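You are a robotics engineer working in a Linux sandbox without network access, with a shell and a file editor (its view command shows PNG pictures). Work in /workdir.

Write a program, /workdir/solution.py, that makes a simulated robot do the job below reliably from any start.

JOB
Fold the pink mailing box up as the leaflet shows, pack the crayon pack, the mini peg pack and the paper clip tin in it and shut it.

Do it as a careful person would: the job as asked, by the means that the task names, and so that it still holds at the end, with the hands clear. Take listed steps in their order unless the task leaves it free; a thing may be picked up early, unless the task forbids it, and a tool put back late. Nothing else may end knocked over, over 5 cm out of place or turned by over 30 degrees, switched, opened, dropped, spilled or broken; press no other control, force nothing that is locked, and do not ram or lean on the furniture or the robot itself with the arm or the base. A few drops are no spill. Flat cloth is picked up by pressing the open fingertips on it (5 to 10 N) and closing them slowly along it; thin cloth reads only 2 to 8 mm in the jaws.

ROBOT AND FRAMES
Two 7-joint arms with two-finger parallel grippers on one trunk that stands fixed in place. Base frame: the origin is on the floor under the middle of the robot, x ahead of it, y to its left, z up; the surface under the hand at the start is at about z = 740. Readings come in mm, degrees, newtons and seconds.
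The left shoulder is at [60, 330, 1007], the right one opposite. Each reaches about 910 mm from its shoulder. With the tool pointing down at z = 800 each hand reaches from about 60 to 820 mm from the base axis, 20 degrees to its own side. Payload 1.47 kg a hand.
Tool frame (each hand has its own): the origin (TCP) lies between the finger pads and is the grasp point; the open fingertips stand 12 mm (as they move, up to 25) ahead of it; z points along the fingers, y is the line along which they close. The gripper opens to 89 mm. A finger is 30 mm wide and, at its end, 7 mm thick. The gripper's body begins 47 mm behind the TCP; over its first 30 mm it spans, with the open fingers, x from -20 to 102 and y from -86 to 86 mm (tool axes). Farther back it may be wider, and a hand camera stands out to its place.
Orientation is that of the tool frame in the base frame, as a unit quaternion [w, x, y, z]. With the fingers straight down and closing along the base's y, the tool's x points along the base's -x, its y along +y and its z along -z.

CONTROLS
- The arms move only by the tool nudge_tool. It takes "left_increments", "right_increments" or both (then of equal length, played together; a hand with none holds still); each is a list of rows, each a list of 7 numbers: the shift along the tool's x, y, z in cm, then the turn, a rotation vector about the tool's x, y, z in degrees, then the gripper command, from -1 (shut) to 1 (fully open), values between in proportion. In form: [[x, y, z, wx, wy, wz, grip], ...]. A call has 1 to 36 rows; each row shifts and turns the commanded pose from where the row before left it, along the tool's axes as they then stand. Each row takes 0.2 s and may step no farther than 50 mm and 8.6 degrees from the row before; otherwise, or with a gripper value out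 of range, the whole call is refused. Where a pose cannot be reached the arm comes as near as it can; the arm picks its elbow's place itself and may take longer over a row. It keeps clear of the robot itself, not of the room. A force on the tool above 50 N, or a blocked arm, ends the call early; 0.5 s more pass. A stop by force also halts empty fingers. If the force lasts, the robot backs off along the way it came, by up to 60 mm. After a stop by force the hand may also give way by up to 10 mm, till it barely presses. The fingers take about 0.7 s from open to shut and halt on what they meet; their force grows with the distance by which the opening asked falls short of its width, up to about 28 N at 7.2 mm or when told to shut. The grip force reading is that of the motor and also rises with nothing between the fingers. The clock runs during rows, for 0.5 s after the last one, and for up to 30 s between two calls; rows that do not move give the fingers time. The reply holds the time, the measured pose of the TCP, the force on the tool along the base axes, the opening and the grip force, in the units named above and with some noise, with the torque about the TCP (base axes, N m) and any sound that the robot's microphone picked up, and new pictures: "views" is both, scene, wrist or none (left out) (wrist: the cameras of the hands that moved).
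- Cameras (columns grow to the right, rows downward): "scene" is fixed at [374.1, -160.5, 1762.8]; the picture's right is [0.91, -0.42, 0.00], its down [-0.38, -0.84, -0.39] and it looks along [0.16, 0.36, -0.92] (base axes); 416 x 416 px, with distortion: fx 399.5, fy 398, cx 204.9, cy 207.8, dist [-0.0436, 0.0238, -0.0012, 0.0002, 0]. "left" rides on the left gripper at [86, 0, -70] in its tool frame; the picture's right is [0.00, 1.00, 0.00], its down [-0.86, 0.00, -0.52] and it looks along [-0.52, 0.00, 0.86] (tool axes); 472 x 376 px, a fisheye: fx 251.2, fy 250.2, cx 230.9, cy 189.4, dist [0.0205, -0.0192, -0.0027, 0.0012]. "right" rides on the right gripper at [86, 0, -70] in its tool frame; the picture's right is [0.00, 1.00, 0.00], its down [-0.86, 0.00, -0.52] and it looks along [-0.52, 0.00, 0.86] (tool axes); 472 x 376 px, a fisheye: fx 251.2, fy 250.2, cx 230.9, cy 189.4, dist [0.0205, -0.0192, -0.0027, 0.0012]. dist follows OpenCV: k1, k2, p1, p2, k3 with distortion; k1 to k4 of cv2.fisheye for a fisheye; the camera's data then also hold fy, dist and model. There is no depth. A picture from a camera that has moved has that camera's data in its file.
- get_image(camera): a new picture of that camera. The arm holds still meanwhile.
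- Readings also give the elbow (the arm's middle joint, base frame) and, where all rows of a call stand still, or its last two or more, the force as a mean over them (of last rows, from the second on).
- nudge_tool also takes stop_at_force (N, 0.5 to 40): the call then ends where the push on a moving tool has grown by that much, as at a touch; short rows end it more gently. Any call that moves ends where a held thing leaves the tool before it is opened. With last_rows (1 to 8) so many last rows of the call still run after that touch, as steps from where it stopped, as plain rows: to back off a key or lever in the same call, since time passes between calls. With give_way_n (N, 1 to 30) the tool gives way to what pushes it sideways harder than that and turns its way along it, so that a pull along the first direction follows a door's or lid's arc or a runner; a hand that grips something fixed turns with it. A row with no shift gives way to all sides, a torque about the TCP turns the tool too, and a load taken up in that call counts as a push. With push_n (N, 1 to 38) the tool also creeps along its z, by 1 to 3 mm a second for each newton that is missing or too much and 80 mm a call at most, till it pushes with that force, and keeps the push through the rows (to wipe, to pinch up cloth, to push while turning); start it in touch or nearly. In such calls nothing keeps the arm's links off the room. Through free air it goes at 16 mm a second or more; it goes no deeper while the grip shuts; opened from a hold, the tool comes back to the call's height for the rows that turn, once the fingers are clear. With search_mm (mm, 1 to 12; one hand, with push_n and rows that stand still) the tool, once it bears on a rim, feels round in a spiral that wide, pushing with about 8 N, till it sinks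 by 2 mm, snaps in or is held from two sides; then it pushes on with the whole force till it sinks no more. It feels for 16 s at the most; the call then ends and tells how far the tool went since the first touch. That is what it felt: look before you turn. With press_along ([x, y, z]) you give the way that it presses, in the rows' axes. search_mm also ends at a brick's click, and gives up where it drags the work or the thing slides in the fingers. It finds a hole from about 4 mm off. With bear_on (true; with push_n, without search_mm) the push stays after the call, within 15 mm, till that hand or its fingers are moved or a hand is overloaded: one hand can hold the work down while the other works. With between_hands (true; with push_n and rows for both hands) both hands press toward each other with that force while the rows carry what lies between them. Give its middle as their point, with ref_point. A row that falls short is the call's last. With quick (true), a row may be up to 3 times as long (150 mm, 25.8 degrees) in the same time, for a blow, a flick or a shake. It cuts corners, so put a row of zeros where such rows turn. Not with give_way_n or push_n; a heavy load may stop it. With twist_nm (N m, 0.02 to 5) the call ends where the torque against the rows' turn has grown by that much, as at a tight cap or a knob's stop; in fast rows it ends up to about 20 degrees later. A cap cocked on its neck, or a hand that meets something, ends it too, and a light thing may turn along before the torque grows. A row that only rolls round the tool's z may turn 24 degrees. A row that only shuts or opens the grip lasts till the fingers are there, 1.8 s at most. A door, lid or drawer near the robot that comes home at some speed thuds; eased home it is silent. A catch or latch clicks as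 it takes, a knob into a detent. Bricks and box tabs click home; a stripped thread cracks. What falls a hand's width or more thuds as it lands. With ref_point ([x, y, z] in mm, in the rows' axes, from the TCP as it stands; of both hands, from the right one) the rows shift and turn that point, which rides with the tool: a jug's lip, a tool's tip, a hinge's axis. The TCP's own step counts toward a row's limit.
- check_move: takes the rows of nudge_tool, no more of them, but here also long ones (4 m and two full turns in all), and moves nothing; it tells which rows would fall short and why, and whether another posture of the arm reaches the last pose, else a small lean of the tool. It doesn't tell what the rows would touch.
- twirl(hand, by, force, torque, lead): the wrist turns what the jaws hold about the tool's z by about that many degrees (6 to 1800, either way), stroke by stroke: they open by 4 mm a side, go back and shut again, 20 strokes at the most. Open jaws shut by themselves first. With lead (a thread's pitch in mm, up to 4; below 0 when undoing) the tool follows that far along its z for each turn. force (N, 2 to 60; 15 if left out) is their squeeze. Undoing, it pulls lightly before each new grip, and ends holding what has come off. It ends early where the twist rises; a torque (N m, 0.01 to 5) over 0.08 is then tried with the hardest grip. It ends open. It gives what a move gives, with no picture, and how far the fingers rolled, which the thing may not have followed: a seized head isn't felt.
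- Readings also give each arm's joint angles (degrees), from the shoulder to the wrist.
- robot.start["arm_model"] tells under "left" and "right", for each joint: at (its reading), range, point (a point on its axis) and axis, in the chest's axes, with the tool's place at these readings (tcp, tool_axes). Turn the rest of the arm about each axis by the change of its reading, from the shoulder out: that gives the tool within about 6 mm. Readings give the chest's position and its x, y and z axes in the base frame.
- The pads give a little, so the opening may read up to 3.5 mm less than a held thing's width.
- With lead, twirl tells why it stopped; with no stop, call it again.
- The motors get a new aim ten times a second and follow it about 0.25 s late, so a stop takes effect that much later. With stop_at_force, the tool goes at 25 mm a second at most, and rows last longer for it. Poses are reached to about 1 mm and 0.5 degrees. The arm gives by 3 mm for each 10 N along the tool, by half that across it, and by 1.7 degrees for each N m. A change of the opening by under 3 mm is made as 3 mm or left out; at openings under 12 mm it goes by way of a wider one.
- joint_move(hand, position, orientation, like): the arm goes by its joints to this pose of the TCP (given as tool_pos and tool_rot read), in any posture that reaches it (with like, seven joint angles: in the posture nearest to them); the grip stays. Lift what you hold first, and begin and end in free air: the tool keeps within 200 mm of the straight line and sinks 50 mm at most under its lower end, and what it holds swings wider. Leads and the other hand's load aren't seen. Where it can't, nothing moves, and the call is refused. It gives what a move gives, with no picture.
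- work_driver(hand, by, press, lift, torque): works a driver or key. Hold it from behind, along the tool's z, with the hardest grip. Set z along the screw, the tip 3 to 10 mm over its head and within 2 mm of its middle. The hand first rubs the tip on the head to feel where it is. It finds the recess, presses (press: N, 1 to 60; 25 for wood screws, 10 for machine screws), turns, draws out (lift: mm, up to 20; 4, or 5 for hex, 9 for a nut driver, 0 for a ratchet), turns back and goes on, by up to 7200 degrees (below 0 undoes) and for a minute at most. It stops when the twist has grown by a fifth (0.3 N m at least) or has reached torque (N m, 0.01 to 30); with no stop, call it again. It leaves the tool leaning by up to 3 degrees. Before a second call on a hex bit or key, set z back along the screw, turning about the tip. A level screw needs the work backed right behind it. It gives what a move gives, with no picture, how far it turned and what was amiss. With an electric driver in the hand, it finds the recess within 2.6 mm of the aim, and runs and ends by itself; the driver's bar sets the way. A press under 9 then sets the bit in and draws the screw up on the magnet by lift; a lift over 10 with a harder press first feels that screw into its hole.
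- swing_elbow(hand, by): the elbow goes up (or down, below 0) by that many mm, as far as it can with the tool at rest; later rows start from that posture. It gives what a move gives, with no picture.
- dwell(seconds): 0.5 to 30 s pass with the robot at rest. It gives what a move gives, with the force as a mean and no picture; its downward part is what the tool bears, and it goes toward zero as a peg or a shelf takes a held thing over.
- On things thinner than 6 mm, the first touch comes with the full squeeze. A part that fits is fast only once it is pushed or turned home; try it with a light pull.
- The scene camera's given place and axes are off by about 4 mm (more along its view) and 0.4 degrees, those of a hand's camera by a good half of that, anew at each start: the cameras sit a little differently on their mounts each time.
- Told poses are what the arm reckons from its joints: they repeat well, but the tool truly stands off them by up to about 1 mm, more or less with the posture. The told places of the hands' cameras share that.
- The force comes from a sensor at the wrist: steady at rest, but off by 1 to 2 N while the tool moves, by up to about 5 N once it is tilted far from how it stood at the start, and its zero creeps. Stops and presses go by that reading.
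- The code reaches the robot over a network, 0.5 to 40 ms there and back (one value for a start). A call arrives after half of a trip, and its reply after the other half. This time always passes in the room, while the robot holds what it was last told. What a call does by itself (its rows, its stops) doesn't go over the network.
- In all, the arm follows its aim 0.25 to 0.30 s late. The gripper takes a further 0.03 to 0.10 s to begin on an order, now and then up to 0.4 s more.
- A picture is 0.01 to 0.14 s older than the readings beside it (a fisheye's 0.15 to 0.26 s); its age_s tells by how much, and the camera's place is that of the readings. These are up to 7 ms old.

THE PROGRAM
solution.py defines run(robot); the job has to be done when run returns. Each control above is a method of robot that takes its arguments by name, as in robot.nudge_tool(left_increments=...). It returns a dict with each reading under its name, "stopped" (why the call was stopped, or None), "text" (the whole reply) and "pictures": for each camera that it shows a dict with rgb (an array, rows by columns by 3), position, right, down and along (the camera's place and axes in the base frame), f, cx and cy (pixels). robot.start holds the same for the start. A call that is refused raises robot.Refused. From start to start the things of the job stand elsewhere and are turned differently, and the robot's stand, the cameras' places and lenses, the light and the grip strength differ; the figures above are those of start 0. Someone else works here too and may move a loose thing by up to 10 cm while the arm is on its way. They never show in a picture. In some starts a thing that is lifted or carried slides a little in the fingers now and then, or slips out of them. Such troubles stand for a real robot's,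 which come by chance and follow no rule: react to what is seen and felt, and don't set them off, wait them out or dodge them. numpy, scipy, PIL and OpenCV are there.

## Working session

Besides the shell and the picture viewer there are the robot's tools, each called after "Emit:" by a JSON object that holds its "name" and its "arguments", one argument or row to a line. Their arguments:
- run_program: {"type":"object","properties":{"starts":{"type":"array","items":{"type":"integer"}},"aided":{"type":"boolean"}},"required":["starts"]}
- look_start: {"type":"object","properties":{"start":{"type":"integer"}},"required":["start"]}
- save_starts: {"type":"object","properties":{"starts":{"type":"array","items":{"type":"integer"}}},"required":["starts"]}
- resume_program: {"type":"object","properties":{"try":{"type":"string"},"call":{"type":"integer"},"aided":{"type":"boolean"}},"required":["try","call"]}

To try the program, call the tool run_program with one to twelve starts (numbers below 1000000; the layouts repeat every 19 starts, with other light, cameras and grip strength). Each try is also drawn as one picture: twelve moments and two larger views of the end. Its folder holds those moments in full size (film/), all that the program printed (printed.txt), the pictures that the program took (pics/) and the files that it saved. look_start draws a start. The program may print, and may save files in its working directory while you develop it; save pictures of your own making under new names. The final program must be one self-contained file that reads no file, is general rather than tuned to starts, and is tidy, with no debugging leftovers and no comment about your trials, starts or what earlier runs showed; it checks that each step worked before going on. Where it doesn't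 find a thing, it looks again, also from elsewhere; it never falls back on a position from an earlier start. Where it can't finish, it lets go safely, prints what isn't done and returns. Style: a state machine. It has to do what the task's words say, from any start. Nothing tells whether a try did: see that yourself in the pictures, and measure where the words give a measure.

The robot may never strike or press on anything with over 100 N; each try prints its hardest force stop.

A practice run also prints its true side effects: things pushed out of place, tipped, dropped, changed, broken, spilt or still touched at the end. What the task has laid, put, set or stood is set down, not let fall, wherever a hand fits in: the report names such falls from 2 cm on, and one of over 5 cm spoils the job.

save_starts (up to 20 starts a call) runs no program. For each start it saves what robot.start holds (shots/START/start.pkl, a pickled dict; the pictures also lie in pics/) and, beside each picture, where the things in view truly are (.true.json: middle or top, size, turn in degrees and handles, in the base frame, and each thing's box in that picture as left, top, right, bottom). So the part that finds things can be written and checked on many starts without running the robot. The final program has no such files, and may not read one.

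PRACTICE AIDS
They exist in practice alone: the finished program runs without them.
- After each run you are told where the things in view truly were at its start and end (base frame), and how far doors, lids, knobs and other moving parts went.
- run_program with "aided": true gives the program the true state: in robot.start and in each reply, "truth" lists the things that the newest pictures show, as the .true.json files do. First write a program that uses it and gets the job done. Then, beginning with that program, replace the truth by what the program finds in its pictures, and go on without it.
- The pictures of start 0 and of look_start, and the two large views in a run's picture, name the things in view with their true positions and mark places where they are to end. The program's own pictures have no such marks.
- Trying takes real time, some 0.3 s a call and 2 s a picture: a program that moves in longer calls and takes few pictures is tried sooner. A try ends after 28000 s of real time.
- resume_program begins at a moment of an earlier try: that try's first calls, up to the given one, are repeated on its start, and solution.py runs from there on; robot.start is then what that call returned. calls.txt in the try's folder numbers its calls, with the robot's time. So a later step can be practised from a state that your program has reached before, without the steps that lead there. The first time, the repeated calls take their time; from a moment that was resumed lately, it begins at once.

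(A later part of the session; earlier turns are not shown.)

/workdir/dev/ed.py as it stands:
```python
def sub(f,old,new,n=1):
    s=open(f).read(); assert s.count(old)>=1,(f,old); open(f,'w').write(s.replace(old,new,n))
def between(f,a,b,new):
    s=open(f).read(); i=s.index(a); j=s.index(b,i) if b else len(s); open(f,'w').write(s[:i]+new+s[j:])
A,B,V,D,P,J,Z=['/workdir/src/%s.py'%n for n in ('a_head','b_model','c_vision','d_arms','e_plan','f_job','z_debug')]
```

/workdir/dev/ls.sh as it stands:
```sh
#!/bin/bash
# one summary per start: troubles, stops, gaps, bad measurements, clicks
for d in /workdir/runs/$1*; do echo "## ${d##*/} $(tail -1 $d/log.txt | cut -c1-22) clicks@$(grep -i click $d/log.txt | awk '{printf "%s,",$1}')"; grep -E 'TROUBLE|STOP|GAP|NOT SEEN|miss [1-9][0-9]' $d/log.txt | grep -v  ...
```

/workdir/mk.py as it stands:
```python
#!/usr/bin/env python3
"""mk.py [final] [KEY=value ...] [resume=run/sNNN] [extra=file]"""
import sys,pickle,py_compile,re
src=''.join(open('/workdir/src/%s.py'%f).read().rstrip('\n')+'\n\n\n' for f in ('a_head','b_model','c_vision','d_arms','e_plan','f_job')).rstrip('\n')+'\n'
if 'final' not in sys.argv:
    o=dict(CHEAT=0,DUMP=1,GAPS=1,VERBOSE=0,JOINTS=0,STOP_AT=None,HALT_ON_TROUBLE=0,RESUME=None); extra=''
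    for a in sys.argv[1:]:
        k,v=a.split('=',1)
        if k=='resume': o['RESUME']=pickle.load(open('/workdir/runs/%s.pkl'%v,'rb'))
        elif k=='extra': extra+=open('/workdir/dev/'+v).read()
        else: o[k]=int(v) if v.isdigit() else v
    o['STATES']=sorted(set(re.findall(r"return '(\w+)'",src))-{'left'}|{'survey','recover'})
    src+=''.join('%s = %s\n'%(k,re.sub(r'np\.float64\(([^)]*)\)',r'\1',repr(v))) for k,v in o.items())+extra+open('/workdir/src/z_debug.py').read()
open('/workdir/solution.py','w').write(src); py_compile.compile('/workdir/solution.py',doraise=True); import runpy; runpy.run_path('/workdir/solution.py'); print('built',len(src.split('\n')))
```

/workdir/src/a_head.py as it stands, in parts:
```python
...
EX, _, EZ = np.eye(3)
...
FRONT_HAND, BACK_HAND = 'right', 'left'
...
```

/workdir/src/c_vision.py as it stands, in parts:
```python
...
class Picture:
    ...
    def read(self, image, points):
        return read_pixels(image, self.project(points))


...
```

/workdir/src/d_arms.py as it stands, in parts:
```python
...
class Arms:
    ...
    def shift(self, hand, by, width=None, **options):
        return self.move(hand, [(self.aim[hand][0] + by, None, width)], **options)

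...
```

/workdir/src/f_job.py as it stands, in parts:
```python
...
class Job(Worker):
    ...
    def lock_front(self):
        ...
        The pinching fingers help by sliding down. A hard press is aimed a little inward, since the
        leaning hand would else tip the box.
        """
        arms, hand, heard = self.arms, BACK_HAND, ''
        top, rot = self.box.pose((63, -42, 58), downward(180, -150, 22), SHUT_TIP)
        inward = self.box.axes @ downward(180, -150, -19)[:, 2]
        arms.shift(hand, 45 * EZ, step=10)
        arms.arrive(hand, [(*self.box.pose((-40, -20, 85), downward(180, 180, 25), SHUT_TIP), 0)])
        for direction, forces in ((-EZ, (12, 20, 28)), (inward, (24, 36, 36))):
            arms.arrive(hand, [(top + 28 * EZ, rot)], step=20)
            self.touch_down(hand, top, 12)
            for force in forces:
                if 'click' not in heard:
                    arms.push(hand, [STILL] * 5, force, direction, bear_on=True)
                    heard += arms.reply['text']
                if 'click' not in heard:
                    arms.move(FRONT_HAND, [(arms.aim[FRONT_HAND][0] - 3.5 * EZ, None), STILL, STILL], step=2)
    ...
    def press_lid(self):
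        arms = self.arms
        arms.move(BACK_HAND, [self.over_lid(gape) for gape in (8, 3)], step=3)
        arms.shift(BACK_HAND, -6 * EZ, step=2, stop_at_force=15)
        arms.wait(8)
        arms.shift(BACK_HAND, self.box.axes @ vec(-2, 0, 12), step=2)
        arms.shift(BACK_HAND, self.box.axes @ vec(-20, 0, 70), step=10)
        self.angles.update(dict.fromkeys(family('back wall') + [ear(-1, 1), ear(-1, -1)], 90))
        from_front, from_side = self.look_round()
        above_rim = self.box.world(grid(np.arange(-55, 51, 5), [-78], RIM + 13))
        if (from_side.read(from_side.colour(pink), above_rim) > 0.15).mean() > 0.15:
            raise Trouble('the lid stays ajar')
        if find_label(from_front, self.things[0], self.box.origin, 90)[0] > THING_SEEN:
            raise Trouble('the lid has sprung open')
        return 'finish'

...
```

```bash
cd /workdir && for d in runs/08[018]*; do echo "${d##*/} $(tail -1 $d/log.txt | cut -c1-200)"; done; sed -n '/== tuck_flap/,$p' runs/088*/log.txt | cut -c1-200 | sed -E 's/S\+=.*BE-=[0-9]+//'
```

```text
080_start26 384 END finish t=840 S+=90 S-=91 FE+=90 FE-=90 BE+=90 BE-=90 W+=93 W-=92 F=86 L=94 BW=88 FW=90 WT=78 IW=101
080_start28 433 END finish t=957 S+=89 S-=89 FE+=90 FE-=90 BE+=90 BE-=90 W+=94 W-=90 F=87 L=93 BW=88 FW=90 WT=79 IW=100
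080_start30 390 END finish t=858 S+=89 S-=91 FE+=90 FE-=90 BE+=90 BE-=90 W+=93 W-=93 F=87 L=93 BW=88 FW=90 WT=78 IW=101
080_start31 372 END finish t=824 S+=89 S-=90 FE+=90 FE-=90 BE+=90 BE-=90 W+=92 W-=92 F=86 L=93 BW=88 FW=90 WT=78 IW=101
080_start33 423 END finish t=929 S+=89 S-=89 FE+=90 FE-=90 BE+=90 BE-=90 W+=94 W-=91 F=87 L=93 BW=88 FW=90 WT=78 IW=101
080_start34 410 END finish t=906 S+=89 S-=91 FE+=90 FE-=90 BE+=90 BE-=90 W+=91 W-=92 F=87 L=92 BW=88 FW=90 WT=78 IW=101
080_start35 410 END finish t=924 S+=91 S-=91 FE+=90 FE-=90 BE+=90 BE-=90 W+=93 W-=91 F=85 L=94 BW=88 FW=90 WT=79 IW=100
080_start36 389 END finish t=860 S+=91 S-=91 FE+=90 FE-=90 BE+=90 BE-=90 W+=92 W-=92 F=87 L=93 BW=88 FW=90 WT=78 IW=101
081_start37 406 END finish t=880 S+=90 S-=91 FE+=90 FE-=90 BE+=90 BE-=90 W+=94 W-=98 F=85 L=94 BW=88 FW=90 WT=79 IW=100
081_start38 395 END finish t=851 S+=90 S-=91 FE+=90 FE-=90 BE+=90 BE-=90 W+=92 W-=92 F=86 L=94 BW=88 FW=90 WT=78 IW=101
081_start39 394 END finish t=855 S+=90 S-=90 FE+=90 FE-=90 BE+=90 BE-=90 W+=92 W-=93 F=85 L=94 BW=88 FW=90 WT=79 IW=100
081_start46 445 END finish t=964 S+=91 S-=90 FE+=90 FE-=90 BE+=90 BE-=90 W+=92 W-=93 F=86 L=94 BW=88 FW=90 WT=78 IW=101
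081_start48 423 END finish t=896 S+=91 S-=90 FE+=90 FE-=90 BE+=90 BE-=90 W+=94 W-=89 F=86 L=94 BW=88 FW=90 WT=79 IW=100
081_start60 394 END finish t=857 S+=91 S-=90 FE+=90 FE-=90 BE+=90 BE-=90 W+=93 W-=93 F=85 L=94 BW=88 FW=90 WT=79 IW=100
081_start61 387 END finish t=832 S+=90 S-=90 FE+=90 FE-=90 BE+=90 BE-=90 W+=92 W-=93 F=87 L=93 BW=88 FW=90 WT=78 IW=101
081_start63 413 END finish t=913 S+=89 S-=91 FE+=90 FE-=90 BE+=90 BE-=90 W+=93 W-=92 F=87 L=93 BW=88 FW=90 WT=78 IW=101
088_start48 383 END finish t=815 S+=91 S-=91 FE+=90 FE-=90 BE+=90 BE-=90 W+=93 W-=92 F=85 L=95 BW=88 FW=90 WT=92 IW=87
359 == tuck_flap t=765  W+=94 W-=93 F=44 L=58 BW=90 FW=90 WT=92 IW=87
360      r [74.6 -1.7 91.9] off 6 F [0.8 1.  0.5] w 0.0  W+=94 W-=93 F=28 L=57 BW=90 FW=90 WT=92 IW=87
361      r [143.9  -2.  102.5] off 1 F [0.  1.2 1. ] w 0.0  W+=94 W-=93 F=35 L=58 BW=90 FW=90 WT=92 IW=87
362      l [-54.6  -0.4  72.7] off 1 F [-0.8 -0.6  2.5] w 70.4  W+=94 W-=93 F=35 L=60 BW=90 FW=90 WT=92 IW=87
363      r [134.4   1.  150.3] off 1 F [-0.2  0.3  0.7] w 88.7  W+=94 W-=93 F=35 L=60 BW=90 FW=90 WT=92 IW=87
365  m12 err [ 0.4 -0.4  0.1] moved [ 6.2 -0.3] -0.0 BE+ 94/90 BE- 94/90 F 40/35 
366      r [142.   -1.  116.6] off 1 F [-0.3  0.3  0.9] w 40.5  W+=94 W-=93 F=35 L=60 BW=90 FW=90 WT=92 IW=87
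367      l [-55.4  -0.9  72. ] off 1 F [-1.7  0.3  1.9] w 70.4  W+=94 W-=93 F=35 L=60 BW=90 FW=90 WT=92 IW=87
368      r [103.8  -0.5 116.4] off 1 F [2.8 0.9 0.8] w 40.0  W+=94 W-=93 F=42 L=59 BW=90 FW=90 WT=92 IW=87
369      r [75.1 -0.8 81.6] off 2 F [2.7 0.2 0. ] w 40.0  W+=94 W-=93 F=101 L=61 BW=89 FW=90 WT=92 IW=87
370      r [69.3 -0.8 81.8] off 2 F [ 2.5  1.1 -0.6] w 40.0  W+=94 W-=93 F=108 L=60 BW=88 FW=90 WT=92 IW=87
371      l [-55.4  -0.3  63. ] off 2 F [-4.1 -2.2  7.6] w 71.2  W+=94 W-=93 F=110 L=72 BW=88 FW=90 WT=92 IW=87
372      r [107.7  -0.6  85.9] off 1 F [-0.5  0.4  0.8] w 40.5  W+=94 W-=93 F=96 L=75 BW=88 FW=90 WT=92 IW=87
372 == press_lid t=785  W+=94 W-=93 F=96 L=75 BW=88 FW=90 WT=92 IW=87
373      l [-53.6  -0.5  51.9] off 2 F [-0.1  0.7  3.7] w 70.7  W+=93 W-=93 F=92 L=86 BW=87 FW=90 WT=92 IW=87
374      l [-53.7  -1.4  44.5] off 2 F [ 0.7 -0.8  2.6] w 70.4  W+=93 W-=92 F=85 L=95 BW=88 FW=90 WT=92 IW=87
376      l [-57.2  -0.9  55.8] off 1 F [-0.9 -0.4  0.5] w 70.0  W+=93 W-=92 F=85 L=95 BW=88 FW=90 WT=92 IW=87
377      l [-77.5  -0.5 125.8] off 1 F [-0.4 -0.5  0.5] w 70.0  W+=93 W-=92 F=85 L=95 BW=88 FW=90 WT=92 IW=87
378      l [-390.1  -13.3  220.2] off 1 F [-0.4 -0.5  0.3] w 88.7  W+=93 W-=92 F=85 L=95 BW=88 FW=90 WT=92 IW=87
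379      r [ 60.   -0.5 170.3] off 1 F [0.  0.5 0.5] w 88.4  W+=93 W-=92 F=85 L=95 BW=88 FW=90 WT=92 IW=87
381      r [ 19.7  70.  170.3] off 0 F [-0.2  0.3  0.7] w 88.4  W+=93 W-=92 F=85 L=95 BW=88 FW=90 WT=92 IW=87
382  m13 err [-0.6  0.2 -0.3] moved [ 5.3 -0.7] -0.2 F 90/85 L 90/95 
382 == finish t=811  W+=93 W-=92 F=85 L=95 BW=88 FW=90 WT=92 IW=87
383      r [286.2 -15.2 218.7] off 2 F [-0.   0.5  0.7] w 88.4  W+=93 W-=92 F=85 L=95 BW=88 FW=90 WT=92 IW=87
383 END finish t=815  W+=93 W-=92 F=85 L=95 BW=88 FW=90 WT=92 IW=87
```

```bash
cd /workdir && python3 - <<'E'
exec(open('dev/ed.py').read())
sub(J,"(inward, (24, 36, 36))","(inward, (24, 36, 36, 36))")
sub(J,"arms.shift(BACK_HAND, -6 * EZ, step=2, stop_at_force=15)","arms.shift(BACK_HAND, -4 * EZ, step=2, stop_at_force=15)")
E
cp -r src dev/old/src_089; ./mk.py
```

```text
built 1939
```

Emit:
{"name": "run_program", "arguments": {
  "starts": [41,42,43,45,47,48,49,51],
  "aided": true
}}

```text
start 41: the program ran to its end; ended at 883 s after 403 calls; force stops 0; side effects: none; picture: runs/089_start41/film.png
truly, at the start (base frame, mm): pink mailing box middle [575.0, -142.0, 741.0], turned 92.0 degrees; crayon pack middle [505.0, -380.0, 748.0], turned -167.0 degrees; pink mailing box inside top [573.0, -142.0, 743.0], turned 92.0 degrees; mini peg pack middle [512.0, 80.0, 748.0], turned 168.0 degrees; paper clip tin middle [637.0, -360.0, 748.0], turned 62.0 degrees; pink mailing box right back ear middle [478.0, -33.0, 741.0], turned to 0.0 degrees (shut 90.0, open 0.0); pink mailing box left lid wing middle [394.0, -251.0, 741.0], turned to 0.0 degrees (shut 90.0, open 0.0); pink mailing box left back ear middle [486.0, -259.0, 741.0], turned to 0.0 degrees (shut 90.0, open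 0.0); pink mailing box right lid wing middle [387.0, -48.0, 741.0], turned to 0.0 degrees (shut 90.0, open 0.0); pink mailing box right side middle [571.0, -29.0, 741.0], turned to -0.0 degrees (shut 90.0, open 0.0); pink mailing box back wall middle [482.0, -146.0, 741.0], turned to -0.0 degrees (shut 90.0, open 0.0); pink mailing box left side middle [579.0, -255.0, 741.0], turned to -0.0 degrees (shut 90.0, open 0.0); pink mailing box lid middle [394.0, -149.0, 741.0], turned to -0.0 degrees (shut 90.0, open 0.0); pink mailing box right front ear middle [663.0, -26.0, 741.0], turned to -0.0 degrees (shut 90.0, open 0.0); pink mailing box lid flap middle [310.0, -152.0, 741.0], turned to 0.0 degrees (shut 90.0, open 0.0); pink mailing box left front ear middle [671.0, -252.0, 741.0], turned to -0.0 degrees (shut 90.0, open 0.0)
truly, at the end (base frame, mm): pink mailing box middle [478.0, -52.0, 741.0], turned 0.0 degrees; pink mailing box wall top middle [479.0, -115.0, 794.0], turned to 90.7 degrees (shut 90.0, open 0.0); pink mailing box front wall middle [479.0, -119.0, 768.0], turned to 89.5 degrees (shut 90.0, open 0.0); pink mailing box lid flap middle [479.0, -107.0, 774.0], turned to 87.8 degrees (shut 90.0, open 0.0); pink mailing box inner wall middle [479.0, -112.0, 768.0], turned to 88.5 degrees (shut 90.0, open 0.0); pink mailing box right front ear middle [536.0, -115.0, 768.0], turned to 89.6 degrees (shut 90.0, open 0.0); pink mailing box lid middle [478.0, -45.0, 795.0], turned to 91.8 degrees (shut 90.0, open 0.0); pink mailing box left lid wing middle [397.0, -49.0, 776.0], turned to 93.0 degrees (shut 90.0, open 0.0); pink mailing box left side middle [392.0, -52.0, 768.0], turned to 90.6 degrees (shut 90.0, open 0.0); pink mailing box right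 lid wing middle [559.0, -47.0, 776.0], turned to 93.0 degrees (shut 90.0, open 0.0); pink mailing box right side middle [565.0, -51.0, 768.0], turned to 90.2 degrees (shut 90.0, open 0.0); pink mailing box back wall middle [478.0, 16.0, 768.0], turned to 87.6 degrees (shut 90.0, open 0.0); pink mailing box right back ear middle [535.0, 12.0, 768.0], turned to 89.5 degrees (shut 90.0, open 0.0)
truly, parts that move: pink mailing box right back ear turns from 90 (shut) to 0 (open) degrees: 0 at the start, -3.3 to 155.8 on the way, 89.5 at the end; pink mailing box left lid wing turns from 90 (shut) to 0 (open) degrees: 0 at the start, 0 to 160 on the way, 93 at the end; pink mailing box left back ear turns from 90 (shut) to 0 (open) degrees: 0 at the start, -4.4 to 159.3 on the way, 89.5 at the end; pink mailing box right lid wing turns from 90 (shut) to 0 (open) degrees: 0 at the start, 0 to 160.6 on the way, 93 at the end; pink mailing box right side turns from 90 (shut) to 0 (open) degrees: -0 at the start, -0 to 136.2 on the way, 90.2 at the end; pink mailing box back wall turns from 90 (shut) to 0 (open) degrees: -0 at the start, -1.5 to 90.5 on the way, 87.6 at the end; pink mailing box left side turns from 90 (shut) to 0 (open) degrees: -0 at the start, -0 to 136.8 on the way, 90.6 at the end; pink mailing box lid turns from 90 (shut) to 0 (open) degrees: -0 at the start, -0.4 to 91.8 on the way, 91.8 at the end
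The box is folded, packed and shut.
403 END finish t=883 S+=90 S-=91 FE+=90 FE-=90 BE+=90 BE-=90 W+=93 W-=93 F=88 L=92 BW=88 FW=90 WT=91 IW=88

start 42: the program ran to its end; ended at 948 s after 436 calls; force stops 0; side effects: none; picture: runs/089_start42/film.png
truly, at the start (base frame, mm): pink mailing box middle [529.0, 113.0, 741.0], turned 58.0 degrees; crayon pack middle [619.0, -254.0, 748.0], turned -44.0 degrees; pink mailing box inside top [527.0, 114.0, 743.0], turned 58.0 degrees; mini peg pack middle [781.0, 269.0, 748.0], turned -28.0 degrees; paper clip tin middle [505.0, -256.0, 748.0], turned 33.0 degrees; pink mailing box lid middle [374.0, 208.0, 741.0], turned to -0.0 degrees (shut 90.0, open 0.0); pink mailing box right lid wing middle [425.0, 296.0, 741.0], turned to 0.0 degrees (shut 90.0, open 0.0); pink mailing box back wall middle [449.0, 162.0, 741.0], turned to -0.0 degrees (shut 90.0, open 0.0); pink mailing box lid flap middle [303.0, 251.0, 741.0], turned to 0.0 degrees (shut 90.0, open 0.0); pink mailing box right back ear middle [509.0, 258.0, 741.0], turned to 0.0 degrees (shut 90.0, open 0.0); pink mailing box left lid wing middle [318.0, 123.0, 741.0], turned to 0.0 degrees (shut 90.0, open 0.0); pink mailing box left back ear middle [391.0, 65.0, 741.0], turned to 0.0 degrees (shut 90.0, open 0.0); pink mailing box left front ear middle [548.0, -32.0, 741.0], turned to -0.0 degrees (shut 90.0, open 0.0); pink mailing box left side middle [469.0, 16.0, 741.0], turned to -0.0 degrees (shut 90.0, open 0.0); pink mailing box right side middle [588.0, 209.0, 741.0], turned to -0.0 degrees (shut 90.0, open 0.0); pink mailing box front wall middle [608.0, 64.0, 741.0], turned to -0.0 degrees (shut 90.0, open 0.0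)
truly, at the end (base frame, mm): pink mailing box middle [477.0, -57.0, 741.0], turned -1.0 degrees; pink mailing box wall top middle [475.0, -120.0, 794.0], turned to 91.9 degrees (shut 90.0, open 0.0); pink mailing box front wall middle [475.0, -124.0, 768.0], turned to 89.5 degrees (shut 90.0, open 0.0); pink mailing box inner wall middle [476.0, -117.0, 768.0], turned to 87.3 degrees (shut 90.0, open 0.0); pink mailing box lid flap middle [476.0, -112.0, 770.0], turned to 86.1 degrees (shut 90.0, open 0.0); pink mailing box right front ear middle [533.0, -121.0, 768.0], turned to 89.6 degrees (shut 90.0, open 0.0); pink mailing box lid middle [477.0, -50.0, 793.0], turned to 93.6 degrees (shut 90.0, open 0.0); pink mailing box left side middle [390.0, -55.0, 768.0], turned to 90.5 degrees (shut 90.0, open 0.0); pink mailing box left lid wing middle [396.0, -51.0, 773.0], turned to 92.1 degrees (shut 90.0, open 0.0); pink mailing box right lid wing middle [557.0, -54.0, 773.0], turned to 93.7 degrees (shut 90.0, open 0.0); pink mailing box right side middle [563.0, -59.0, 768.0], turned to 89.5 degrees (shut 90.0, open 0.0); pink mailing box back wall middle [478.0, 11.0, 768.0], turned to 87.7 degrees (shut 90.0, open 0.0); pink mailing box right back ear middle [535.0, 5.0, 768.0], turned to 89.5 degrees (shut 90.0, open 0.0)
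truly, parts that move: pink mailing box lid turns from 90 (shut) to 0 (open) degrees: -0 at the start, -0.4 to 93.6 on the way, 93.6 at the end; pink mailing box right lid wing turns from 90 (shut) to 0 (open) degrees: 0 at the start, 0 to 161.3 on the way, 93.7 at the end; pink mailing box back wall turns from 90 (shut) to 0 (open) degrees: -0 at the start, -1.5 to 90.5 on the way, 87.7 at the end; pink mailing box lid flap turns from 90 (shut) to 0 (open) degrees: 0 at the start, 0 to 109.7 on the way, 86.1 at the end; pink mailing box right back ear turns from 90 (shut) to 0 (open) degrees: 0 at the start, -1.1 to 154.8 on the way, 89.5 at the end; pink mailing box left lid wing turns from 90 (shut) to 0 (open) degrees: 0 at the start, 0 to 158 on the way, 92.1 at the end; pink mailing box left back ear turns from 90 (shut) to 0 (open) degrees: 0 at the start, -3 to 159.4 on the way, 89.5 at the end; pink mailing box left front ear turns from 90 (shut) to 0 (open) degrees: -0 at the start, -3 to 148.4 on the way, 89.6 at the end
Could not bring the blank within reach: the paper clip tin is not in the fingers.
The box is folded, packed and shut.
436 END finish t=948 S+=90 S-=90 FE+=90 FE-=90 BE+=90 BE-=90 W+=94 W-=92 F=86 L=94 BW=88 FW=90 WT=92 IW=87

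start 43: the program ran to its end; ended at 851 s after 397 calls; force stops 0; side effects: none; picture: runs/089_start43/film.png
truly, at the start (base frame, mm): pink mailing box middle [603.0, 44.0, 741.0], turned 75.0 degrees; crayon pack middle [783.0, -307.0, 748.0], turned -25.0 degrees; pink mailing box inside top [602.0, 44.0, 743.0], turned 75.0 degrees; mini peg pack middle [622.0, 288.0, 748.0], turned -5.0 degrees; paper clip tin middle [566.0, -181.0, 748.0], turned -94.0 degrees; pink mailing box right lid wing middle [451.0, 189.0, 741.0], turned to 0.0 degrees (shut 90.0, open 0.0); pink mailing box lid middle [428.0, 90.0, 741.0], turned to -0.0 degrees (shut 90.0, open 0.0); pink mailing box lid flap middle [347.0, 112.0, 741.0], turned to 0.0 degrees (shut 90.0, open 0.0); pink mailing box right back ear middle [543.0, 177.0, 741.0], turned to 0.0 degrees (shut 90.0, open 0.0); pink mailing box back wall middle [513.0, 68.0, 741.0], turned to -0.0 degrees (shut 90.0, open 0.0); pink mailing box left lid wing middle [399.0, -7.0, 741.0], turned to 0.0 degrees (shut 90.0, open 0.0); pink mailing box right side middle [632.0, 153.0, 741.0], turned to -0.0 degrees (shut 90.0, open 0.0); pink mailing box left back ear middle [485.0, -42.0, 741.0], turned to 0.0 degrees (shut 90.0, open 0.0); pink mailing box left side middle [574.0, -65.0, 741.0], turned to -0.0 degrees (shut 90.0, open 0.0); pink mailing box right front ear middle [722.0, 129.0, 741.0], turned to -0.0 degrees (shut 90.0, open 0.0); pink mailing box front wall middle [693.0, 20.0, 741.0], turned to -0.0 degrees (shut 90.0, open 0.0)
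truly, at the end (base frame, mm): pink mailing box middle [476.0, -55.0, 741.0], turned 0.0 degrees; pink mailing box wall top middle [476.0, -119.0, 794.0], turned to 91.8 degrees (shut 90.0, open 0.0); pink mailing box front wall middle [476.0, -122.0, 768.0], turned to 89.5 degrees (shut 90.0, open 0.0); pink mailing box lid flap middle [476.0, -111.0, 777.0], turned to 88.9 degrees (shut 90.0, open 0.0); pink mailing box inner wall middle [476.0, -115.0, 768.0], turned to 87.4 degrees (shut 90.0, open 0.0); pink mailing box right front ear middle [533.0, -119.0, 768.0], turned to 89.6 degrees (shut 90.0, open 0.0); pink mailing box lid middle [476.0, -48.0, 797.0], turned to 90.6 degrees (shut 90.0, open 0.0); pink mailing box left side middle [389.0, -55.0, 768.0], turned to 89.5 degrees (shut 90.0, open 0.0); pink mailing box right lid wing middle [557.0, -52.0, 777.0], turned to 92.1 degrees (shut 90.0, open 0.0); pink mailing box right side middle [562.0, -56.0, 768.0], turned to 90.4 degrees (shut 90.0, open 0.0); pink mailing box back wall middle [476.0, 12.0, 768.0], turned to 87.5 degrees (shut 90.0, open 0.0); pink mailing box right back ear middle [533.0, 8.0, 768.0], turned to 89.5 degrees (shut 90.0, open 0.0)
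truly, parts that move: pink mailing box right lid wing turns from 90 (shut) to 0 (open) degrees: 0 at the start, 0 to 158.1 on the way, 92.1 at the end; pink mailing box lid turns from 90 (shut) to 0 (open) degrees: -0 at the start, -0.4 to 90.6 on the way, 90.6 at the end; pink mailing box lid flap turns from 90 (shut) to 0 (open) degrees: 0 at the start, 0 to 109.9 on the way, 88.9 at the end; pink mailing box right back ear turns from 90 (shut) to 0 (open) degrees: 0 at the start, -3.2 to 156.5 on the way, 89.5 at the end; pink mailing box back wall turns from 90 (shut) to 0 (open) degrees: -0 at the start, -1.3 to 90.5 on the way, 87.5 at the end; pink mailing box left lid wing turns from 90 (shut) to 0 (open) degrees: 0 at the start, 0 to 158.7 on the way, 92.4 at the end; pink mailing box right side turns from 90 (shut) to 0 (open) degrees: -0 at the start, -0 to 136.1 on the way, 90.4 at the end; pink mailing box left back ear turns from 90 (shut) to 0 (open) degrees: 0 at the start, -3.3 to 156.8 on the way, 89.4 at the end
The box is folded, packed and shut.
397 END finish t=850 S+=90 S-=90 FE+=90 FE-=90 BE+=90 BE-=89 W+=92 W-=92 F=89 L=91 BW=88 FW=90 WT=92 IW=87

start 45: the program ran to its end; ended at 860 s after 394 calls; force stops 0; side effects: none; picture: runs/089_start45/film.png
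truly, at the start (base frame, mm): pink mailing box middle [611.0, 41.0, 741.0], turned 101.0 degrees; crayon pack middle [851.0, -145.0, 748.0], turned -114.0 degrees; pink mailing box inside top [610.0, 41.0, 743.0], turned 101.0 degrees; mini peg pack middle [691.0, 369.0, 748.0], turned -127.0 degrees; paper clip tin middle [720.0, -217.0, 748.0], turned -105.0 degrees; pink mailing box left lid wing middle [450.0, -94.0, 741.0], turned to 0.0 degrees (shut 90.0, open 0.0); pink mailing box right lid wing middle [411.0, 105.0, 741.0], turned to 0.0 degrees (shut 90.0, open 0.0); pink mailing box right back ear middle [499.0, 134.0, 741.0], turned to 0.0 degrees (shut 90.0, open 0.0); pink mailing box left back ear middle [542.0, -87.0, 741.0], turned to 0.0 degrees (shut 90.0, open 0.0); pink mailing box lid middle [433.0, 6.0, 741.0], turned to -0.0 degrees (shut 90.0, open 0.0); pink mailing box lid flap middle [352.0, -10.0, 741.0], turned to 0.0 degrees (shut 90.0, open 0.0); pink mailing box right side middle [589.0, 152.0, 741.0], turned to -0.0 degrees (shut 90.0, open 0.0); pink mailing box back wall middle [520.0, 23.0, 741.0], turned to -0.0 degrees (shut 90.0, open 0.0); pink mailing box left side middle [633.0, -70.0, 741.0], turned to -0.0 degrees (shut 90.0, open 0.0); pink mailing box right front ear middle [680.0, 170.0, 741.0], turned to -0.0 degrees (shut 90.0, open 0.0); pink mailing box left front ear middle [724.0, -52.0, 741.0], turned to -0.0 degrees (shut 90.0, open 0.0)
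truly, at the end (base frame, mm): pink mailing box middle [504.0, -55.0, 741.0], turned -2.0 degrees; pink mailing box wall top middle [502.0, -119.0, 795.0], turned to 87.9 degrees (shut 90.0, open 0.0); pink mailing box front wall middle [502.0, -122.0, 768.0], turned to 89.5 degrees (shut 90.0, open 0.0); pink mailing box lid flap middle [502.0, -110.0, 777.0], turned to 89.0 degrees (shut 90.0, open 0.0); pink mailing box inner wall middle [502.0, -115.0, 769.0], turned to 91.3 degrees (shut 90.0, open 0.0); pink mailing box right front ear middle [560.0, -120.0, 768.0], turned to 89.6 degrees (shut 90.0, open 0.0); pink mailing box lid middle [504.0, -48.0, 797.0], turned to 90.5 degrees (shut 90.0, open 0.0); pink mailing box left lid wing middle [423.0, -49.0, 777.0], turned to 92.9 degrees (shut 90.0, open 0.0); pink mailing box left side middle [417.0, -52.0, 768.0], turned to 89.1 degrees (shut 90.0, open 0.0); pink mailing box right lid wing middle [585.0, -54.0, 777.0], turned to 94.4 degrees (shut 90.0, open 0.0); pink mailing box right side middle [591.0, -58.0, 768.0], turned to 89.1 degrees (shut 90.0, open 0.0); pink mailing box back wall middle [506.0, 13.0, 768.0], turned to 87.5 degrees (shut 90.0, open 0.0); pink mailing box right back ear middle [564.0, 6.0, 768.0], turned to 89.4 degrees (shut 90.0, open 0.0)
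truly, parts that move: pink mailing box left lid wing turns from 90 (shut) to 0 (open) degrees: 0 at the start, 0 to 159.5 on the way, 92.9 at the end; pink mailing box right lid wing turns from 90 (shut) to 0 (open) degrees: 0 at the start, 0 to 162.3 on the way, 94.4 at the end; pink mailing box right back ear turns from 90 (shut) to 0 (open) degrees: 0 at the start, -1.4 to 156.2 on the way, 89.4 at the end; pink mailing box left back ear turns from 90 (shut) to 0 (open) degrees: 0 at the start, -3.6 to 156.6 on the way, 89.4 at the end; pink mailing box lid turns from 90 (shut) to 0 (open) degrees: -0 at the start, -0.3 to 90.5 on the way, 90.5 at the end; pink mailing box lid flap turns from 90 (shut) to 0 (open) degrees: 0 at the start, 0 to 110.7 on the way, 89 at the end; pink mailing box right side turns from 90 (shut) to 0 (open) degrees: -0 at the start, -0 to 135 on the way, 89.1 at the end; pink mailing box back wall turns from 90 (shut) to 0 (open) degrees: -0 at the start, -1.2 to 90.5 on the way, 87.5 at the end
The box is folded, packed and shut.
394 END finish t=860 S+=89 S-=89 FE+=90 FE-=90 BE+=89 BE-=89 W+=94 W-=93 F=89 L=90 BW=88 FW=90 WT=88 IW=91

start 47: the program ran to its end; ended at 883 s after 401 calls; force stops 0; side effects: none; picture: runs/089_start47/film.png
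truly, at the start (base frame, mm): pink mailing box middle [535.0, 209.0, 741.0], turned 83.0 degrees; crayon pack middle [570.0, -238.0, 748.0], turned 150.0 degrees; pink mailing box inside top [534.0, 210.0, 743.0], turned 83.0 degrees; mini peg pack middle [721.0, 411.0, 748.0], turned 163.0 degrees; paper clip tin middle [684.0, -57.0, 748.0], turned -110.0 degrees; pink mailing box lid middle [355.0, 232.0, 741.0], turned to -0.0 degrees (shut 90.0, open 0.0); pink mailing box back wall middle [443.0, 221.0, 741.0], turned to -0.0 degrees (shut 90.0, open 0.0); pink mailing box right lid wing middle [365.0, 333.0, 741.0], turned to 0.0 degrees (shut 90.0, open 0.0); pink mailing box right back ear middle [458.0, 333.0, 741.0], turned to 0.0 degrees (shut 90.0, open 0.0); pink mailing box lid flap middle [273.0, 242.0, 741.0], turned to -0.0 degrees (shut 90.0, open 0.0); pink mailing box left lid wing middle [340.0, 131.0, 741.0], turned to 0.0 degrees (shut 90.0, open 0.0); pink mailing box left back ear middle [429.0, 109.0, 741.0], turned to 0.0 degrees (shut 90.0, open 0.0); pink mailing box right side middle [549.0, 322.0, 741.0], turned to -0.0 degrees (shut 90.0, open 0.0); pink mailing box left side middle [521.0, 97.0, 741.0], turned to -0.0 degrees (shut 90.0, open 0.0); pink mailing box left front ear middle [613.0, 86.0, 741.0], turned to -0.0 degrees (shut 90.0, open 0.0); pink mailing box front wall middle [628.0, 198.0, 741.0], turned to -0.0 degrees (shut 90.0, open 0.0)
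truly, at the end (base frame, mm): pink mailing box middle [507.0, -54.0, 741.0], turned -1.0 degrees; pink mailing box wall top middle [506.0, -118.0, 794.0], turned to 91.1 degrees (shut 90.0, open 0.0); pink mailing box front wall middle [506.0, -121.0, 768.0], turned to 89.5 degrees (shut 90.0, open 0.0); pink mailing box inner wall middle [506.0, -114.0, 768.0], turned to 88.2 degrees (shut 90.0, open 0.0); pink mailing box lid flap middle [506.0, -109.0, 774.0], turned to 87.8 degrees (shut 90.0, open 0.0); pink mailing box right front ear middle [563.0, -118.0, 768.0], turned to 89.6 degrees (shut 90.0, open 0.0); pink mailing box left lid wing middle [425.0, -49.0, 775.0], turned to 92.4 degrees (shut 90.0, open 0.0); pink mailing box lid middle [507.0, -47.0, 795.0], turned to 91.9 degrees (shut 90.0, open 0.0); pink mailing box left side middle [420.0, -53.0, 768.0], turned to 90.4 degrees (shut 90.0, open 0.0); pink mailing box right lid wing middle [588.0, -51.0, 775.0], turned to 92.0 degrees (shut 90.0, open 0.0); pink mailing box right side middle [593.0, -55.0, 768.0], turned to 89.4 degrees (shut 90.0, open 0.0); pink mailing box back wall middle [507.0, 14.0, 768.0], turned to 87.6 degrees (shut 90.0, open 0.0); pink mailing box right back ear middle [565.0, 9.0, 768.0], turned to 89.5 degrees (shut 90.0, open 0.0)
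truly, parts that move: pink mailing box lid turns from 90 (shut) to 0 (open) degrees: -0 at the start, -0.3 to 91.9 on the way, 91.9 at the end; pink mailing box back wall turns from 90 (shut) to 0 (open) degrees: -0 at the start, -1.3 to 90.7 on the way, 87.6 at the end; pink mailing box right lid wing turns from 90 (shut) to 0 (open) degrees: 0 at the start, 0 to 158 on the way, 92 at the end; pink mailing box right back ear turns from 90 (shut) to 0 (open) degrees: 0 at the start, -2.7 to 167.9 on the way, 89.5 at the end; pink mailing box lid flap turns from 90 (shut) to 0 (open) degrees: -0 at the start, -0 to 109.6 on the way, 87.8 at the end; pink mailing box left lid wing turns from 90 (shut) to 0 (open) degrees: 0 at the start, 0 to 158.4 on the way, 92.4 at the end; pink mailing box left back ear turns from 90 (shut) to 0 (open) degrees: 0 at the start, -3 to 167.9 on the way, 89.5 at the end; pink mailing box right side turns from 90 (shut) to 0 (open) degrees: -0 at the start, -0 to 135.8 on the way, 89.4 at the end
The box is folded, packed and shut.
401 END finish t=883 S+=89 S-=90 FE+=90 FE-=90 BE+=90 BE-=90 W+=92 W-=92 F=88 L=92 BW=88 FW=90 WT=91 IW=88

start 48: the program ran to its end; ended at 839 s after 385 calls; force stops 0; side effects: none; picture: runs/089_start48/film.png
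truly, at the start (base frame, mm): pink mailing box middle [453.0, -26.0, 741.0], turned -148.0 degrees; crayon pack middle [502.0, -369.0, 748.0], turned 1.0 degrees; pink mailing box inside top [454.0, -27.0, 743.0], turned -148.0 degrees; mini peg pack middle [571.0, 352.0, 748.0], turned 95.0 degrees; paper clip tin middle [641.0, -339.0, 748.0], turned 34.0 degrees; pink mailing box left front ear middle [501.0, 112.0, 741.0], turned to -0.0 degrees (shut 90.0, open 0.0); pink mailing box left side middle [549.0, 34.0, 741.0], turned to -0.0 degrees (shut 90.0, open 0.0); pink mailing box front wall middle [404.0, 53.0, 741.0], turned to -0.0 degrees (shut 90.0, open 0.0); pink mailing box wall top middle [388.0, 79.0, 741.0], turned to -0.0 degrees (shut 90.0, open 0.0); pink mailing box inner wall middle [373.0, 104.0, 741.0], turned to -0.0 degrees (shut 90.0, open 0.0); pink mailing box right lid wing middle [464.0, -236.0, 741.0], turned to 0.0 degrees (shut 90.0, open 0.0); pink mailing box left back ear middle [598.0, -45.0, 741.0], turned to 0.0 degrees (shut 90.0, open 0.0); pink mailing box right back ear middle [406.0, -164.0, 741.0], turned to 0.0 degrees (shut 90.0, open 0.0); box leaflet middle [779.0, 76.0, 873.0], turned -74.0 degrees; pink mailing box right front ear middle [308.0, -7.0, 741.0], turned to -0.0 degrees (shut 90.0, open 0.0); pink mailing box back wall middle [502.0, -105.0, 741.0], turned to -0.0 degrees (shut 90.0, open 0.0)
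truly, at the end (base frame, mm): pink mailing box middle [444.0, -49.0, 741.0], turned -1.0 degrees; pink mailing box wall top middle [442.0, -112.0, 794.0], turned to 92.2 degrees (shut 90.0, open 0.0); pink mailing box front wall middle [442.0, -116.0, 768.0], turned to 89.5 degrees (shut 90.0, open 0.0); pink mailing box lid flap middle [443.0, -104.0, 777.0], turned to 89.0 degrees (shut 90.0, open 0.0); pink mailing box inner wall middle [442.0, -108.0, 768.0], turned to 87.1 degrees (shut 90.0, open 0.0); pink mailing box lid middle [444.0, -41.0, 797.0], turned to 90.4 degrees (shut 90.0, open 0.0); pink mailing box left lid wing middle [364.0, -44.0, 777.0], turned to 98.0 degrees (shut 90.0, open 0.0); pink mailing box left side middle [357.0, -47.0, 768.0], turned to 90.2 degrees (shut 90.0, open 0.0); pink mailing box right lid wing middle [525.0, -47.0, 777.0], turned to 92.7 degrees (shut 90.0, open 0.0); pink mailing box right side middle [530.0, -50.0, 768.0], turned to 90.9 degrees (shut 90.0, open 0.0); pink mailing box back wall middle [445.0, 19.0, 768.0], turned to 87.5 degrees (shut 90.0, open 0.0); pink mailing box right back ear middle [501.0, 14.0, 768.0], turned to 89.5 degrees (shut 90.0, open 0.0)
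truly, parts that move: pink mailing box left front ear turns from 90 (shut) to 0 (open) degrees: -0 at the start, -4.2 to 148.3 on the way, 89.6 at the end; pink mailing box left side turns from 90 (shut) to 0 (open) degrees: -0 at the start, -0 to 136.6 on the way, 90.2 at the end; pink mailing box front wall turns from 90 (shut) to 0 (open) degrees: -0 at the start, -0.1 to 91 on the way, 89.5 at the end; pink mailing box wall top turns from 90 (shut) to 0 (open) degrees: -0 at the start, -0 to 94.9 on the way, 92.2 at the end; pink mailing box inner wall turns from 90 (shut) to 0 (open) degrees: -0 at the start, -0 to 139.2 on the way, 87.1 at the end; pink mailing box right lid wing turns from 90 (shut) to 0 (open) degrees: 0 at the start, 0 to 158.7 on the way, 92.7 at the end; pink mailing box left back ear turns from 90 (shut) to 0 (open) degrees: 0 at the start, -4.1 to 157.1 on the way, 89.5 at the end; pink mailing box right back ear turns from 90 (shut) to 0 (open) degrees: 0 at the start, -9.3 to 158 on the way, 89.5 at the end
The box is folded, packed and shut.
385 END finish t=839 S+=91 S-=90 FE+=90 FE-=90 BE+=90 BE-=90 W+=93 W-=98 F=89 L=90 BW=88 FW=90 WT=92 IW=87

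start 49: the program ran to its end; ended at 860 s after 397 calls; force stops 0; side effects: none; picture: runs/089_start49/film.png
truly, at the start (base frame, mm): pink mailing box middle [465.0, -10.0, 741.0], turned 88.0 degrees; crayon pack middle [601.0, -243.0, 748.0], turned 169.0 degrees; pink mailing box inside top [463.0, -10.0, 743.0], turned 88.0 degrees; mini peg pack middle [699.0, 345.0, 748.0], turned 152.0 degrees; paper clip tin middle [719.0, -213.0, 748.0], turned 115.0 degrees; pink mailing box right side middle [469.0, 103.0, 741.0], turned to -0.0 degrees (shut 90.0, open 0.0); pink mailing box right back ear middle [377.0, 106.0, 741.0], turned to 0.0 degrees (shut 90.0, open 0.0); pink mailing box right front ear middle [561.0, 100.0, 741.0], turned to -0.0 degrees (shut 90.0, open 0.0); pink mailing box right lid wing middle [284.0, 98.0, 741.0], turned to 0.0 degrees (shut 90.0, open 0.0); pink mailing box back wall middle [372.0, -6.0, 741.0], turned to -0.0 degrees (shut 90.0, open 0.0); pink mailing box left side middle [461.0, -123.0, 741.0], turned to -0.0 degrees (shut 90.0, open 0.0); pink mailing box front wall middle [558.0, -13.0, 741.0], turned to -0.0 degrees (shut 90.0, open 0.0); pink mailing box left back ear middle [368.0, -119.0, 741.0], turned to 0.0 degrees (shut 90.0, open 0.0); pink mailing box lid middle [284.0, -3.0, 741.0], turned to -0.0 degrees (shut 90.0, open 0.0); pink mailing box wall top middle [588.0, -14.0, 741.0], turned to -0.0 degrees (shut 90.0, open 0.0); pink mailing box left front ear middle [553.0, -126.0, 741.0], turned to -0.0 degrees (shut 90.0, open 0.0)
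truly, at the end (base frame, mm): pink mailing box middle [478.0, -58.0, 741.0], turned -2.0 degrees; pink mailing box wall top middle [476.0, -122.0, 794.0], turned to 90.8 degrees (shut 90.0, open 0.0); pink mailing box front wall middle [476.0, -125.0, 768.0], turned to 89.5 degrees (shut 90.0, open 0.0); pink mailing box lid flap middle [476.0, -113.0, 771.0], turned to 86.9 degrees (shut 90.0, open 0.0); pink mailing box right front ear middle [533.0, -124.0, 768.0], turned to 89.6 degrees (shut 90.0, open 0.0); pink mailing box lid middle [479.0, -51.0, 794.0], turned to 92.8 degrees (shut 90.0, open 0.0); pink mailing box left side middle [392.0, -55.0, 768.0], turned to 91.0 degrees (shut 90.0, open 0.0); pink mailing box right lid wing middle [559.0, -57.0, 774.0], turned to 92.9 degrees (shut 90.0, open 0.0); pink mailing box right side middle [565.0, -61.0, 768.0], turned to 89.4 degrees (shut 90.0, open 0.0); pink mailing box back wall middle [481.0, 10.0, 768.0], turned to 87.6 degrees (shut 90.0, open 0.0); pink mailing box right back ear middle [538.0, 3.0, 768.0], turned to 89.5 degrees (shut 90.0, open 0.0)
truly, parts that move: pink mailing box right side turns from 90 (shut) to 0 (open) degrees: -0 at the start, -0 to 135.9 on the way, 89.4 at the end; pink mailing box right back ear turns from 90 (shut) to 0 (open) degrees: 0 at the start, -2.9 to 156.4 on the way, 89.5 at the end; pink mailing box right front ear turns from 90 (shut) to 0 (open) degrees: -0 at the start, -2.9 to 146.7 on the way, 89.6 at the end; pink mailing box right lid wing turns from 90 (shut) to 0 (open) degrees: 0 at the start, 0 to 160.2 on the way, 92.9 at the end; pink mailing box back wall turns from 90 (shut) to 0 (open) degrees: -0 at the start, -1.3 to 90.5 on the way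, 87.6 at the end; pink mailing box left side turns from 90 (shut) to 0 (open) degrees: -0 at the start, -0 to 136.8 on the way, 91 at the end; pink mailing box front wall turns from 90 (shut) to 0 (open) degrees: -0 at the start, -0.2 to 91 on the way, 89.5 at the end; pink mailing box left back ear turns from 90 (shut) to 0 (open) degrees: 0 at the start, -4.5 to 158.2 on the way, 89.5 at the end
The box is folded, packed and shut.
397 END finish t=860 S+=89 S-=91 FE+=90 FE-=90 BE+=90 BE-=90 W+=93 W-=93 F=87 L=93 BW=88 FW=90 WT=91 IW=88

start 51: the program ran to its end; ended at 959 s after 433 calls; force stops 0; side effects: none; picture: runs/089_start51/film.png
truly, at the start (base frame, mm): pink mailing box middle [467.0, -1.0, 741.0], turned 107.0 degrees; crayon pack middle [670.0, -227.0, 748.0], turned -103.0 degrees; pink mailing box inside top [466.0, -1.0, 743.0], turned 107.0 degrees; mini peg pack middle [730.0, 276.0, 748.0], turned -81.0 degrees; paper clip tin middle [743.0, -54.0, 748.0], turned 173.0 degrees; pink mailing box left back ear middle [411.0, -136.0, 741.0], turned to 0.0 degrees (shut 90.0, open 0.0); pink mailing box right side middle [435.0, 107.0, 741.0], turned to -0.0 degrees (shut 90.0, open 0.0); pink mailing box left side middle [500.0, -109.0, 741.0], turned to -0.0 degrees (shut 90.0, open 0.0); pink mailing box right front ear middle [524.0, 134.0, 741.0], turned to -0.0 degrees (shut 90.0, open 0.0); pink mailing box right back ear middle [346.0, 81.0, 741.0], turned to 0.0 degrees (shut 90.0, open 0.0); pink mailing box left lid wing middle [320.0, -151.0, 741.0], turned to 0.0 degrees (shut 90.0, open 0.0); pink mailing box left front ear middle [588.0, -83.0, 741.0], turned to -0.0 degrees (shut 90.0, open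 0.0); pink mailing box front wall middle [557.0, 26.0, 741.0], turned to -0.0 degrees (shut 90.0, open 0.0); pink mailing box back wall middle [378.0, -28.0, 741.0], turned to -0.0 degrees (shut 90.0, open 0.0); pink mailing box wall top middle [585.0, 34.0, 741.0], turned to -0.0 degrees (shut 90.0, open 0.0); pink mailing box inner wall middle [614.0, 43.0, 741.0], turned to -0.0 degrees (shut 90.0, open 0.0)
truly, at the end (base frame, mm): pink mailing box middle [479.0, -53.0, 741.0], turned 0.0 degrees; pink mailing box wall top middle [479.0, -117.0, 794.0], turned to 91.1 degrees (shut 90.0, open 0.0); pink mailing box front wall middle [479.0, -120.0, 768.0], turned to 89.5 degrees (shut 90.0, open 0.0); pink mailing box inner wall middle [479.0, -113.0, 768.0], turned to 88.1 degrees (shut 90.0, open 0.0); pink mailing box lid flap middle [479.0, -108.0, 770.0], turned to 86.2 degrees (shut 90.0, open 0.0); pink mailing box right front ear middle [536.0, -117.0, 768.0], turned to 89.6 degrees (shut 90.0, open 0.0); pink mailing box lid middle [479.0, -46.0, 793.0], turned to 93.6 degrees (shut 90.0, open 0.0); pink mailing box left side middle [393.0, -53.0, 768.0], turned to 90.6 degrees (shut 90.0, open 0.0); pink mailing box right lid wing middle [560.0, -49.0, 773.0], turned to 93.9 degrees (shut 90.0, open 0.0); pink mailing box right side middle [566.0, -53.0, 768.0], turned to 90.4 degrees (shut 90.0, open 0.0); pink mailing box back wall middle [479.0, 14.0, 768.0], turned to 87.7 degrees (shut 90.0, open 0.0); pink mailing box right back ear middle [536.0, 10.0, 768.0], turned to 89.5 degrees (shut 90.0, open 0.0)
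truly, parts that move: pink mailing box left back ear turns from 90 (shut) to 0 (open) degrees: 0 at the start, -4.3 to 156.6 on the way, 89.5 at the end; pink mailing box right side turns from 90 (shut) to 0 (open) degrees: -0 at the start, -0 to 136.9 on the way, 90.4 at the end; pink mailing box left side turns from 90 (shut) to 0 (open) degrees: -0 at the start, -0 to 136.7 on the way, 90.6 at the end; pink mailing box right front ear turns from 90 (shut) to 0 (open) degrees: -0 at the start, -4.6 to 146.1 on the way, 89.6 at the end; pink mailing box right back ear turns from 90 (shut) to 0 (open) degrees: 0 at the start, -4.6 to 156.9 on the way, 89.5 at the end; pink mailing box left lid wing turns from 90 (shut) to 0 (open) degrees: 0 at the start, 0 to 156.2 on the way, 90.9 at the end; pink mailing box left front ear turns from 90 (shut) to 0 (open) degrees: -0 at the start, -4.4 to 147.2 on the way, 89.6 at the end; pink mailing box front wall turns from 90 (shut) to 0 (open) degrees: -0 at the start, -0.2 to 90.6 on the way, 89.5 at the end
Could not pack the things: the crayon pack is not in the fingers.
The box is folded, packed and shut.
433 END finish t=959 S+=90 S-=91 FE+=90 FE-=90 BE+=90 BE-=90 W+=94 W-=91 F=86 L=94 BW=88 FW=90 WT=91 IW=88
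```

```bash
cd /workdir; dev/ls.sh 089 8; for s in 42 51; do echo "### $s"; grep -B6 -A12 TROUBLE runs/089_start$s/log.txt | sed -E 's/S\+=.*//; s/ +/ /g' | cut -c1-150; done
```

```text
## 089_start41 403 END finish t=883 S clicks@228,
213 STOP stopped in row 2 (right hand): the held thing left the tool; the comma
## 089_start42 436 END finish t=948 S clicks@221,
63 TROUBLE drag_blank the paper clip tin is not in the fingers
73 far paper label 0.42 miss 85 up 40 err [1.5 0.5] 0 in box [ 258.7 -335.1 8. ] tilt 0
205 STOP stopped in row 3 (right hand): the held thing left the tool; the comma
345 look mini p label 0.52 miss 12 err [0.1 0.1] 0 in box [-320.3 257.9 8. ] tilt 0
## 089_start43 397 END finish t=850 S clicks@217,
201 STOP stopped in row 2 (right hand): the held thing left the tool; the comma
## 089_start45 394 END finish t=860 S clicks@210,
189 STOP stopped in row 2 (right hand): the held thing left the tool; the comma
## 089_start47 401 END finish t=883 S clicks@222,
89 far paper label 0.19 NOT SEEN err [3.5 2. ] 0 in box [ 20.8 194.4 8. ] tilt 0
## 089_start48 385 END finish t=839 S clicks@207,
190 STOP stopped in row 2 (right hand): the held thing left the tool; the comma
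## 089_start49 397 END finish t=860 S clicks@217,
200 STOP stopped in row 2 (right hand): the held thing left the tool; the comma
202 STOP stopped in row 2 (right hand): the held thing left the tool; the comma
## 089_start51 433 END finish t=959 S clicks@211,
76 far paper label 0.18 NOT SEEN err [2. 1.5] 0 in box [ 15.7 283.8 8. ] tilt 0
195 STOP stopped in row 2 (right hand): the held thing left the tool; the comma
312 TROUBLE pack the crayon pack is not in the fingers
322 far crayon label 0.37 miss 88 up 40 err [-2.5 1.5] 1 in box [256.3 248.8 8. ] tilt 0
322 far paper label 0.18 NOT SEEN err [0. 0.5] 0 in box [ 16.4 264.8 8. ] tilt 0
### 42
29 m03 err [-1.4 -0.2 0.3] moved [ 0.9 -0. ] -0.2 
37 m04 err [ 0.1 -0.2 0.2] moved [4.5 0.9] -0.3 
41 scoop S- 7.5
57 m05 err [-1.2 -0.3 0.2] moved [-2.7 -0.5] -1.2 S- 80/79 
57 == drag_blank t=138 S-=79
60 look paper label 0.50 miss 5 err [1. 1.5] 0 in box [ 175.7 -326.6 8. ] tilt 0
63 TROUBLE drag_blank the paper clip tin is not in the fingers
63 == recover t=153 S-=79
73 m06 err [-0.8 -0.4 0.3] moved [ 2.4 -0.9] -0.2 
73 far paper label 0.42 miss 85 up 40 err [1.5 0.5] 0 in box [ 258.7 -335.1 8. ] tilt 0
73 == drag_blank t=169 S-=79
77 m07 err [-0.6 -0.2 0.1] moved [0.8 0.5] -0.3 
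91 m08 err [ 0.4 -0.1 0.1] moved [0.9 0.3] 0.6 
91 far paper label 0.42 miss 2 up 40 err [-1. 0.5] 0 in box [268. 107.7 8. ] tilt 0
91 == drag_blank t=214 S-=79
91 == fold_sides t=214 S-=79
100 m09 err [-1. 0.5 -0. ] moved [1. 1.7] -0.1 
104 scoop S+ 7.4
115 m10 err [-1. 0.7 -0.1] moved [ 2.5 -0.4] -1.0 S+ 78/79 
### 51
287 m24 err [-1.4 1.2 -0.1] moved [ 5. -3.9] 0.2 BE+ 94/90 BE- 94/90 
290 m25 err [-1.5 1.4 -0.2] moved [ 1.5 -1.1] 0.1 BE+ 92/90 BE- 91/90 
293 m26 err [-1.5 1.5 -0.2] moved [ 1.4 -1.4] 0.2 
307 m27 err [-0.7 0. -0.2] moved [ 1.3 -0.5] 0.2 BW 34/34 
307 == pack t=657 
309 look crayon label 0.52 miss 4 err [0.5 1.5] 1 in box [183.2 192.2 8. ] tilt 0
312 TROUBLE pack the crayon pack is not in the fingers
312 == recover t=670 
322 m28 err [-3.5 0.2 0.5] moved [-0.6 -2.2] 0.2 BW 35/34 
322 far crayon label 0.37 miss 88 up 40 err [-2.5 1.5] 1 in box [256.3 248.8 8. ] tilt 0
322 far paper label 0.18 NOT SEEN err [0. 0.5] 0 in box [ 16.4 264.8 8. ] tilt 0
325 look paper label 0.48 miss 1 err [0. 1.5] 0 in box [ 16.4 264.8 8. ] tilt 0
325 == pack t=705 
329 m29 err [-0.6 -0.2 -0.3] moved [ 3.5 -0.3] -0.5 BW 34/34 
331 look crayon label 0.53 patch 0.48 miss 2 up 40 err [-0.5 0.5] 1 in box [249.9 252.7 8. ] tilt 0
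339 look crayon label 0.53 patch 0.48 miss 1 up 0 err [-0.5 0.5] 1 in box [249.9 253.7 8. ] tilt 0
339 == pack t=738 
343 m30 err [-0.7 0. -0.1] moved [0.6 0.2] 0.3 F 41/45 BW 34/34 
345 look crayon label 0.53 patch 0.48 miss 1 up 0 err [0.5 0.5] 1 in box [250.8 252.6 8. ] tilt 0
```

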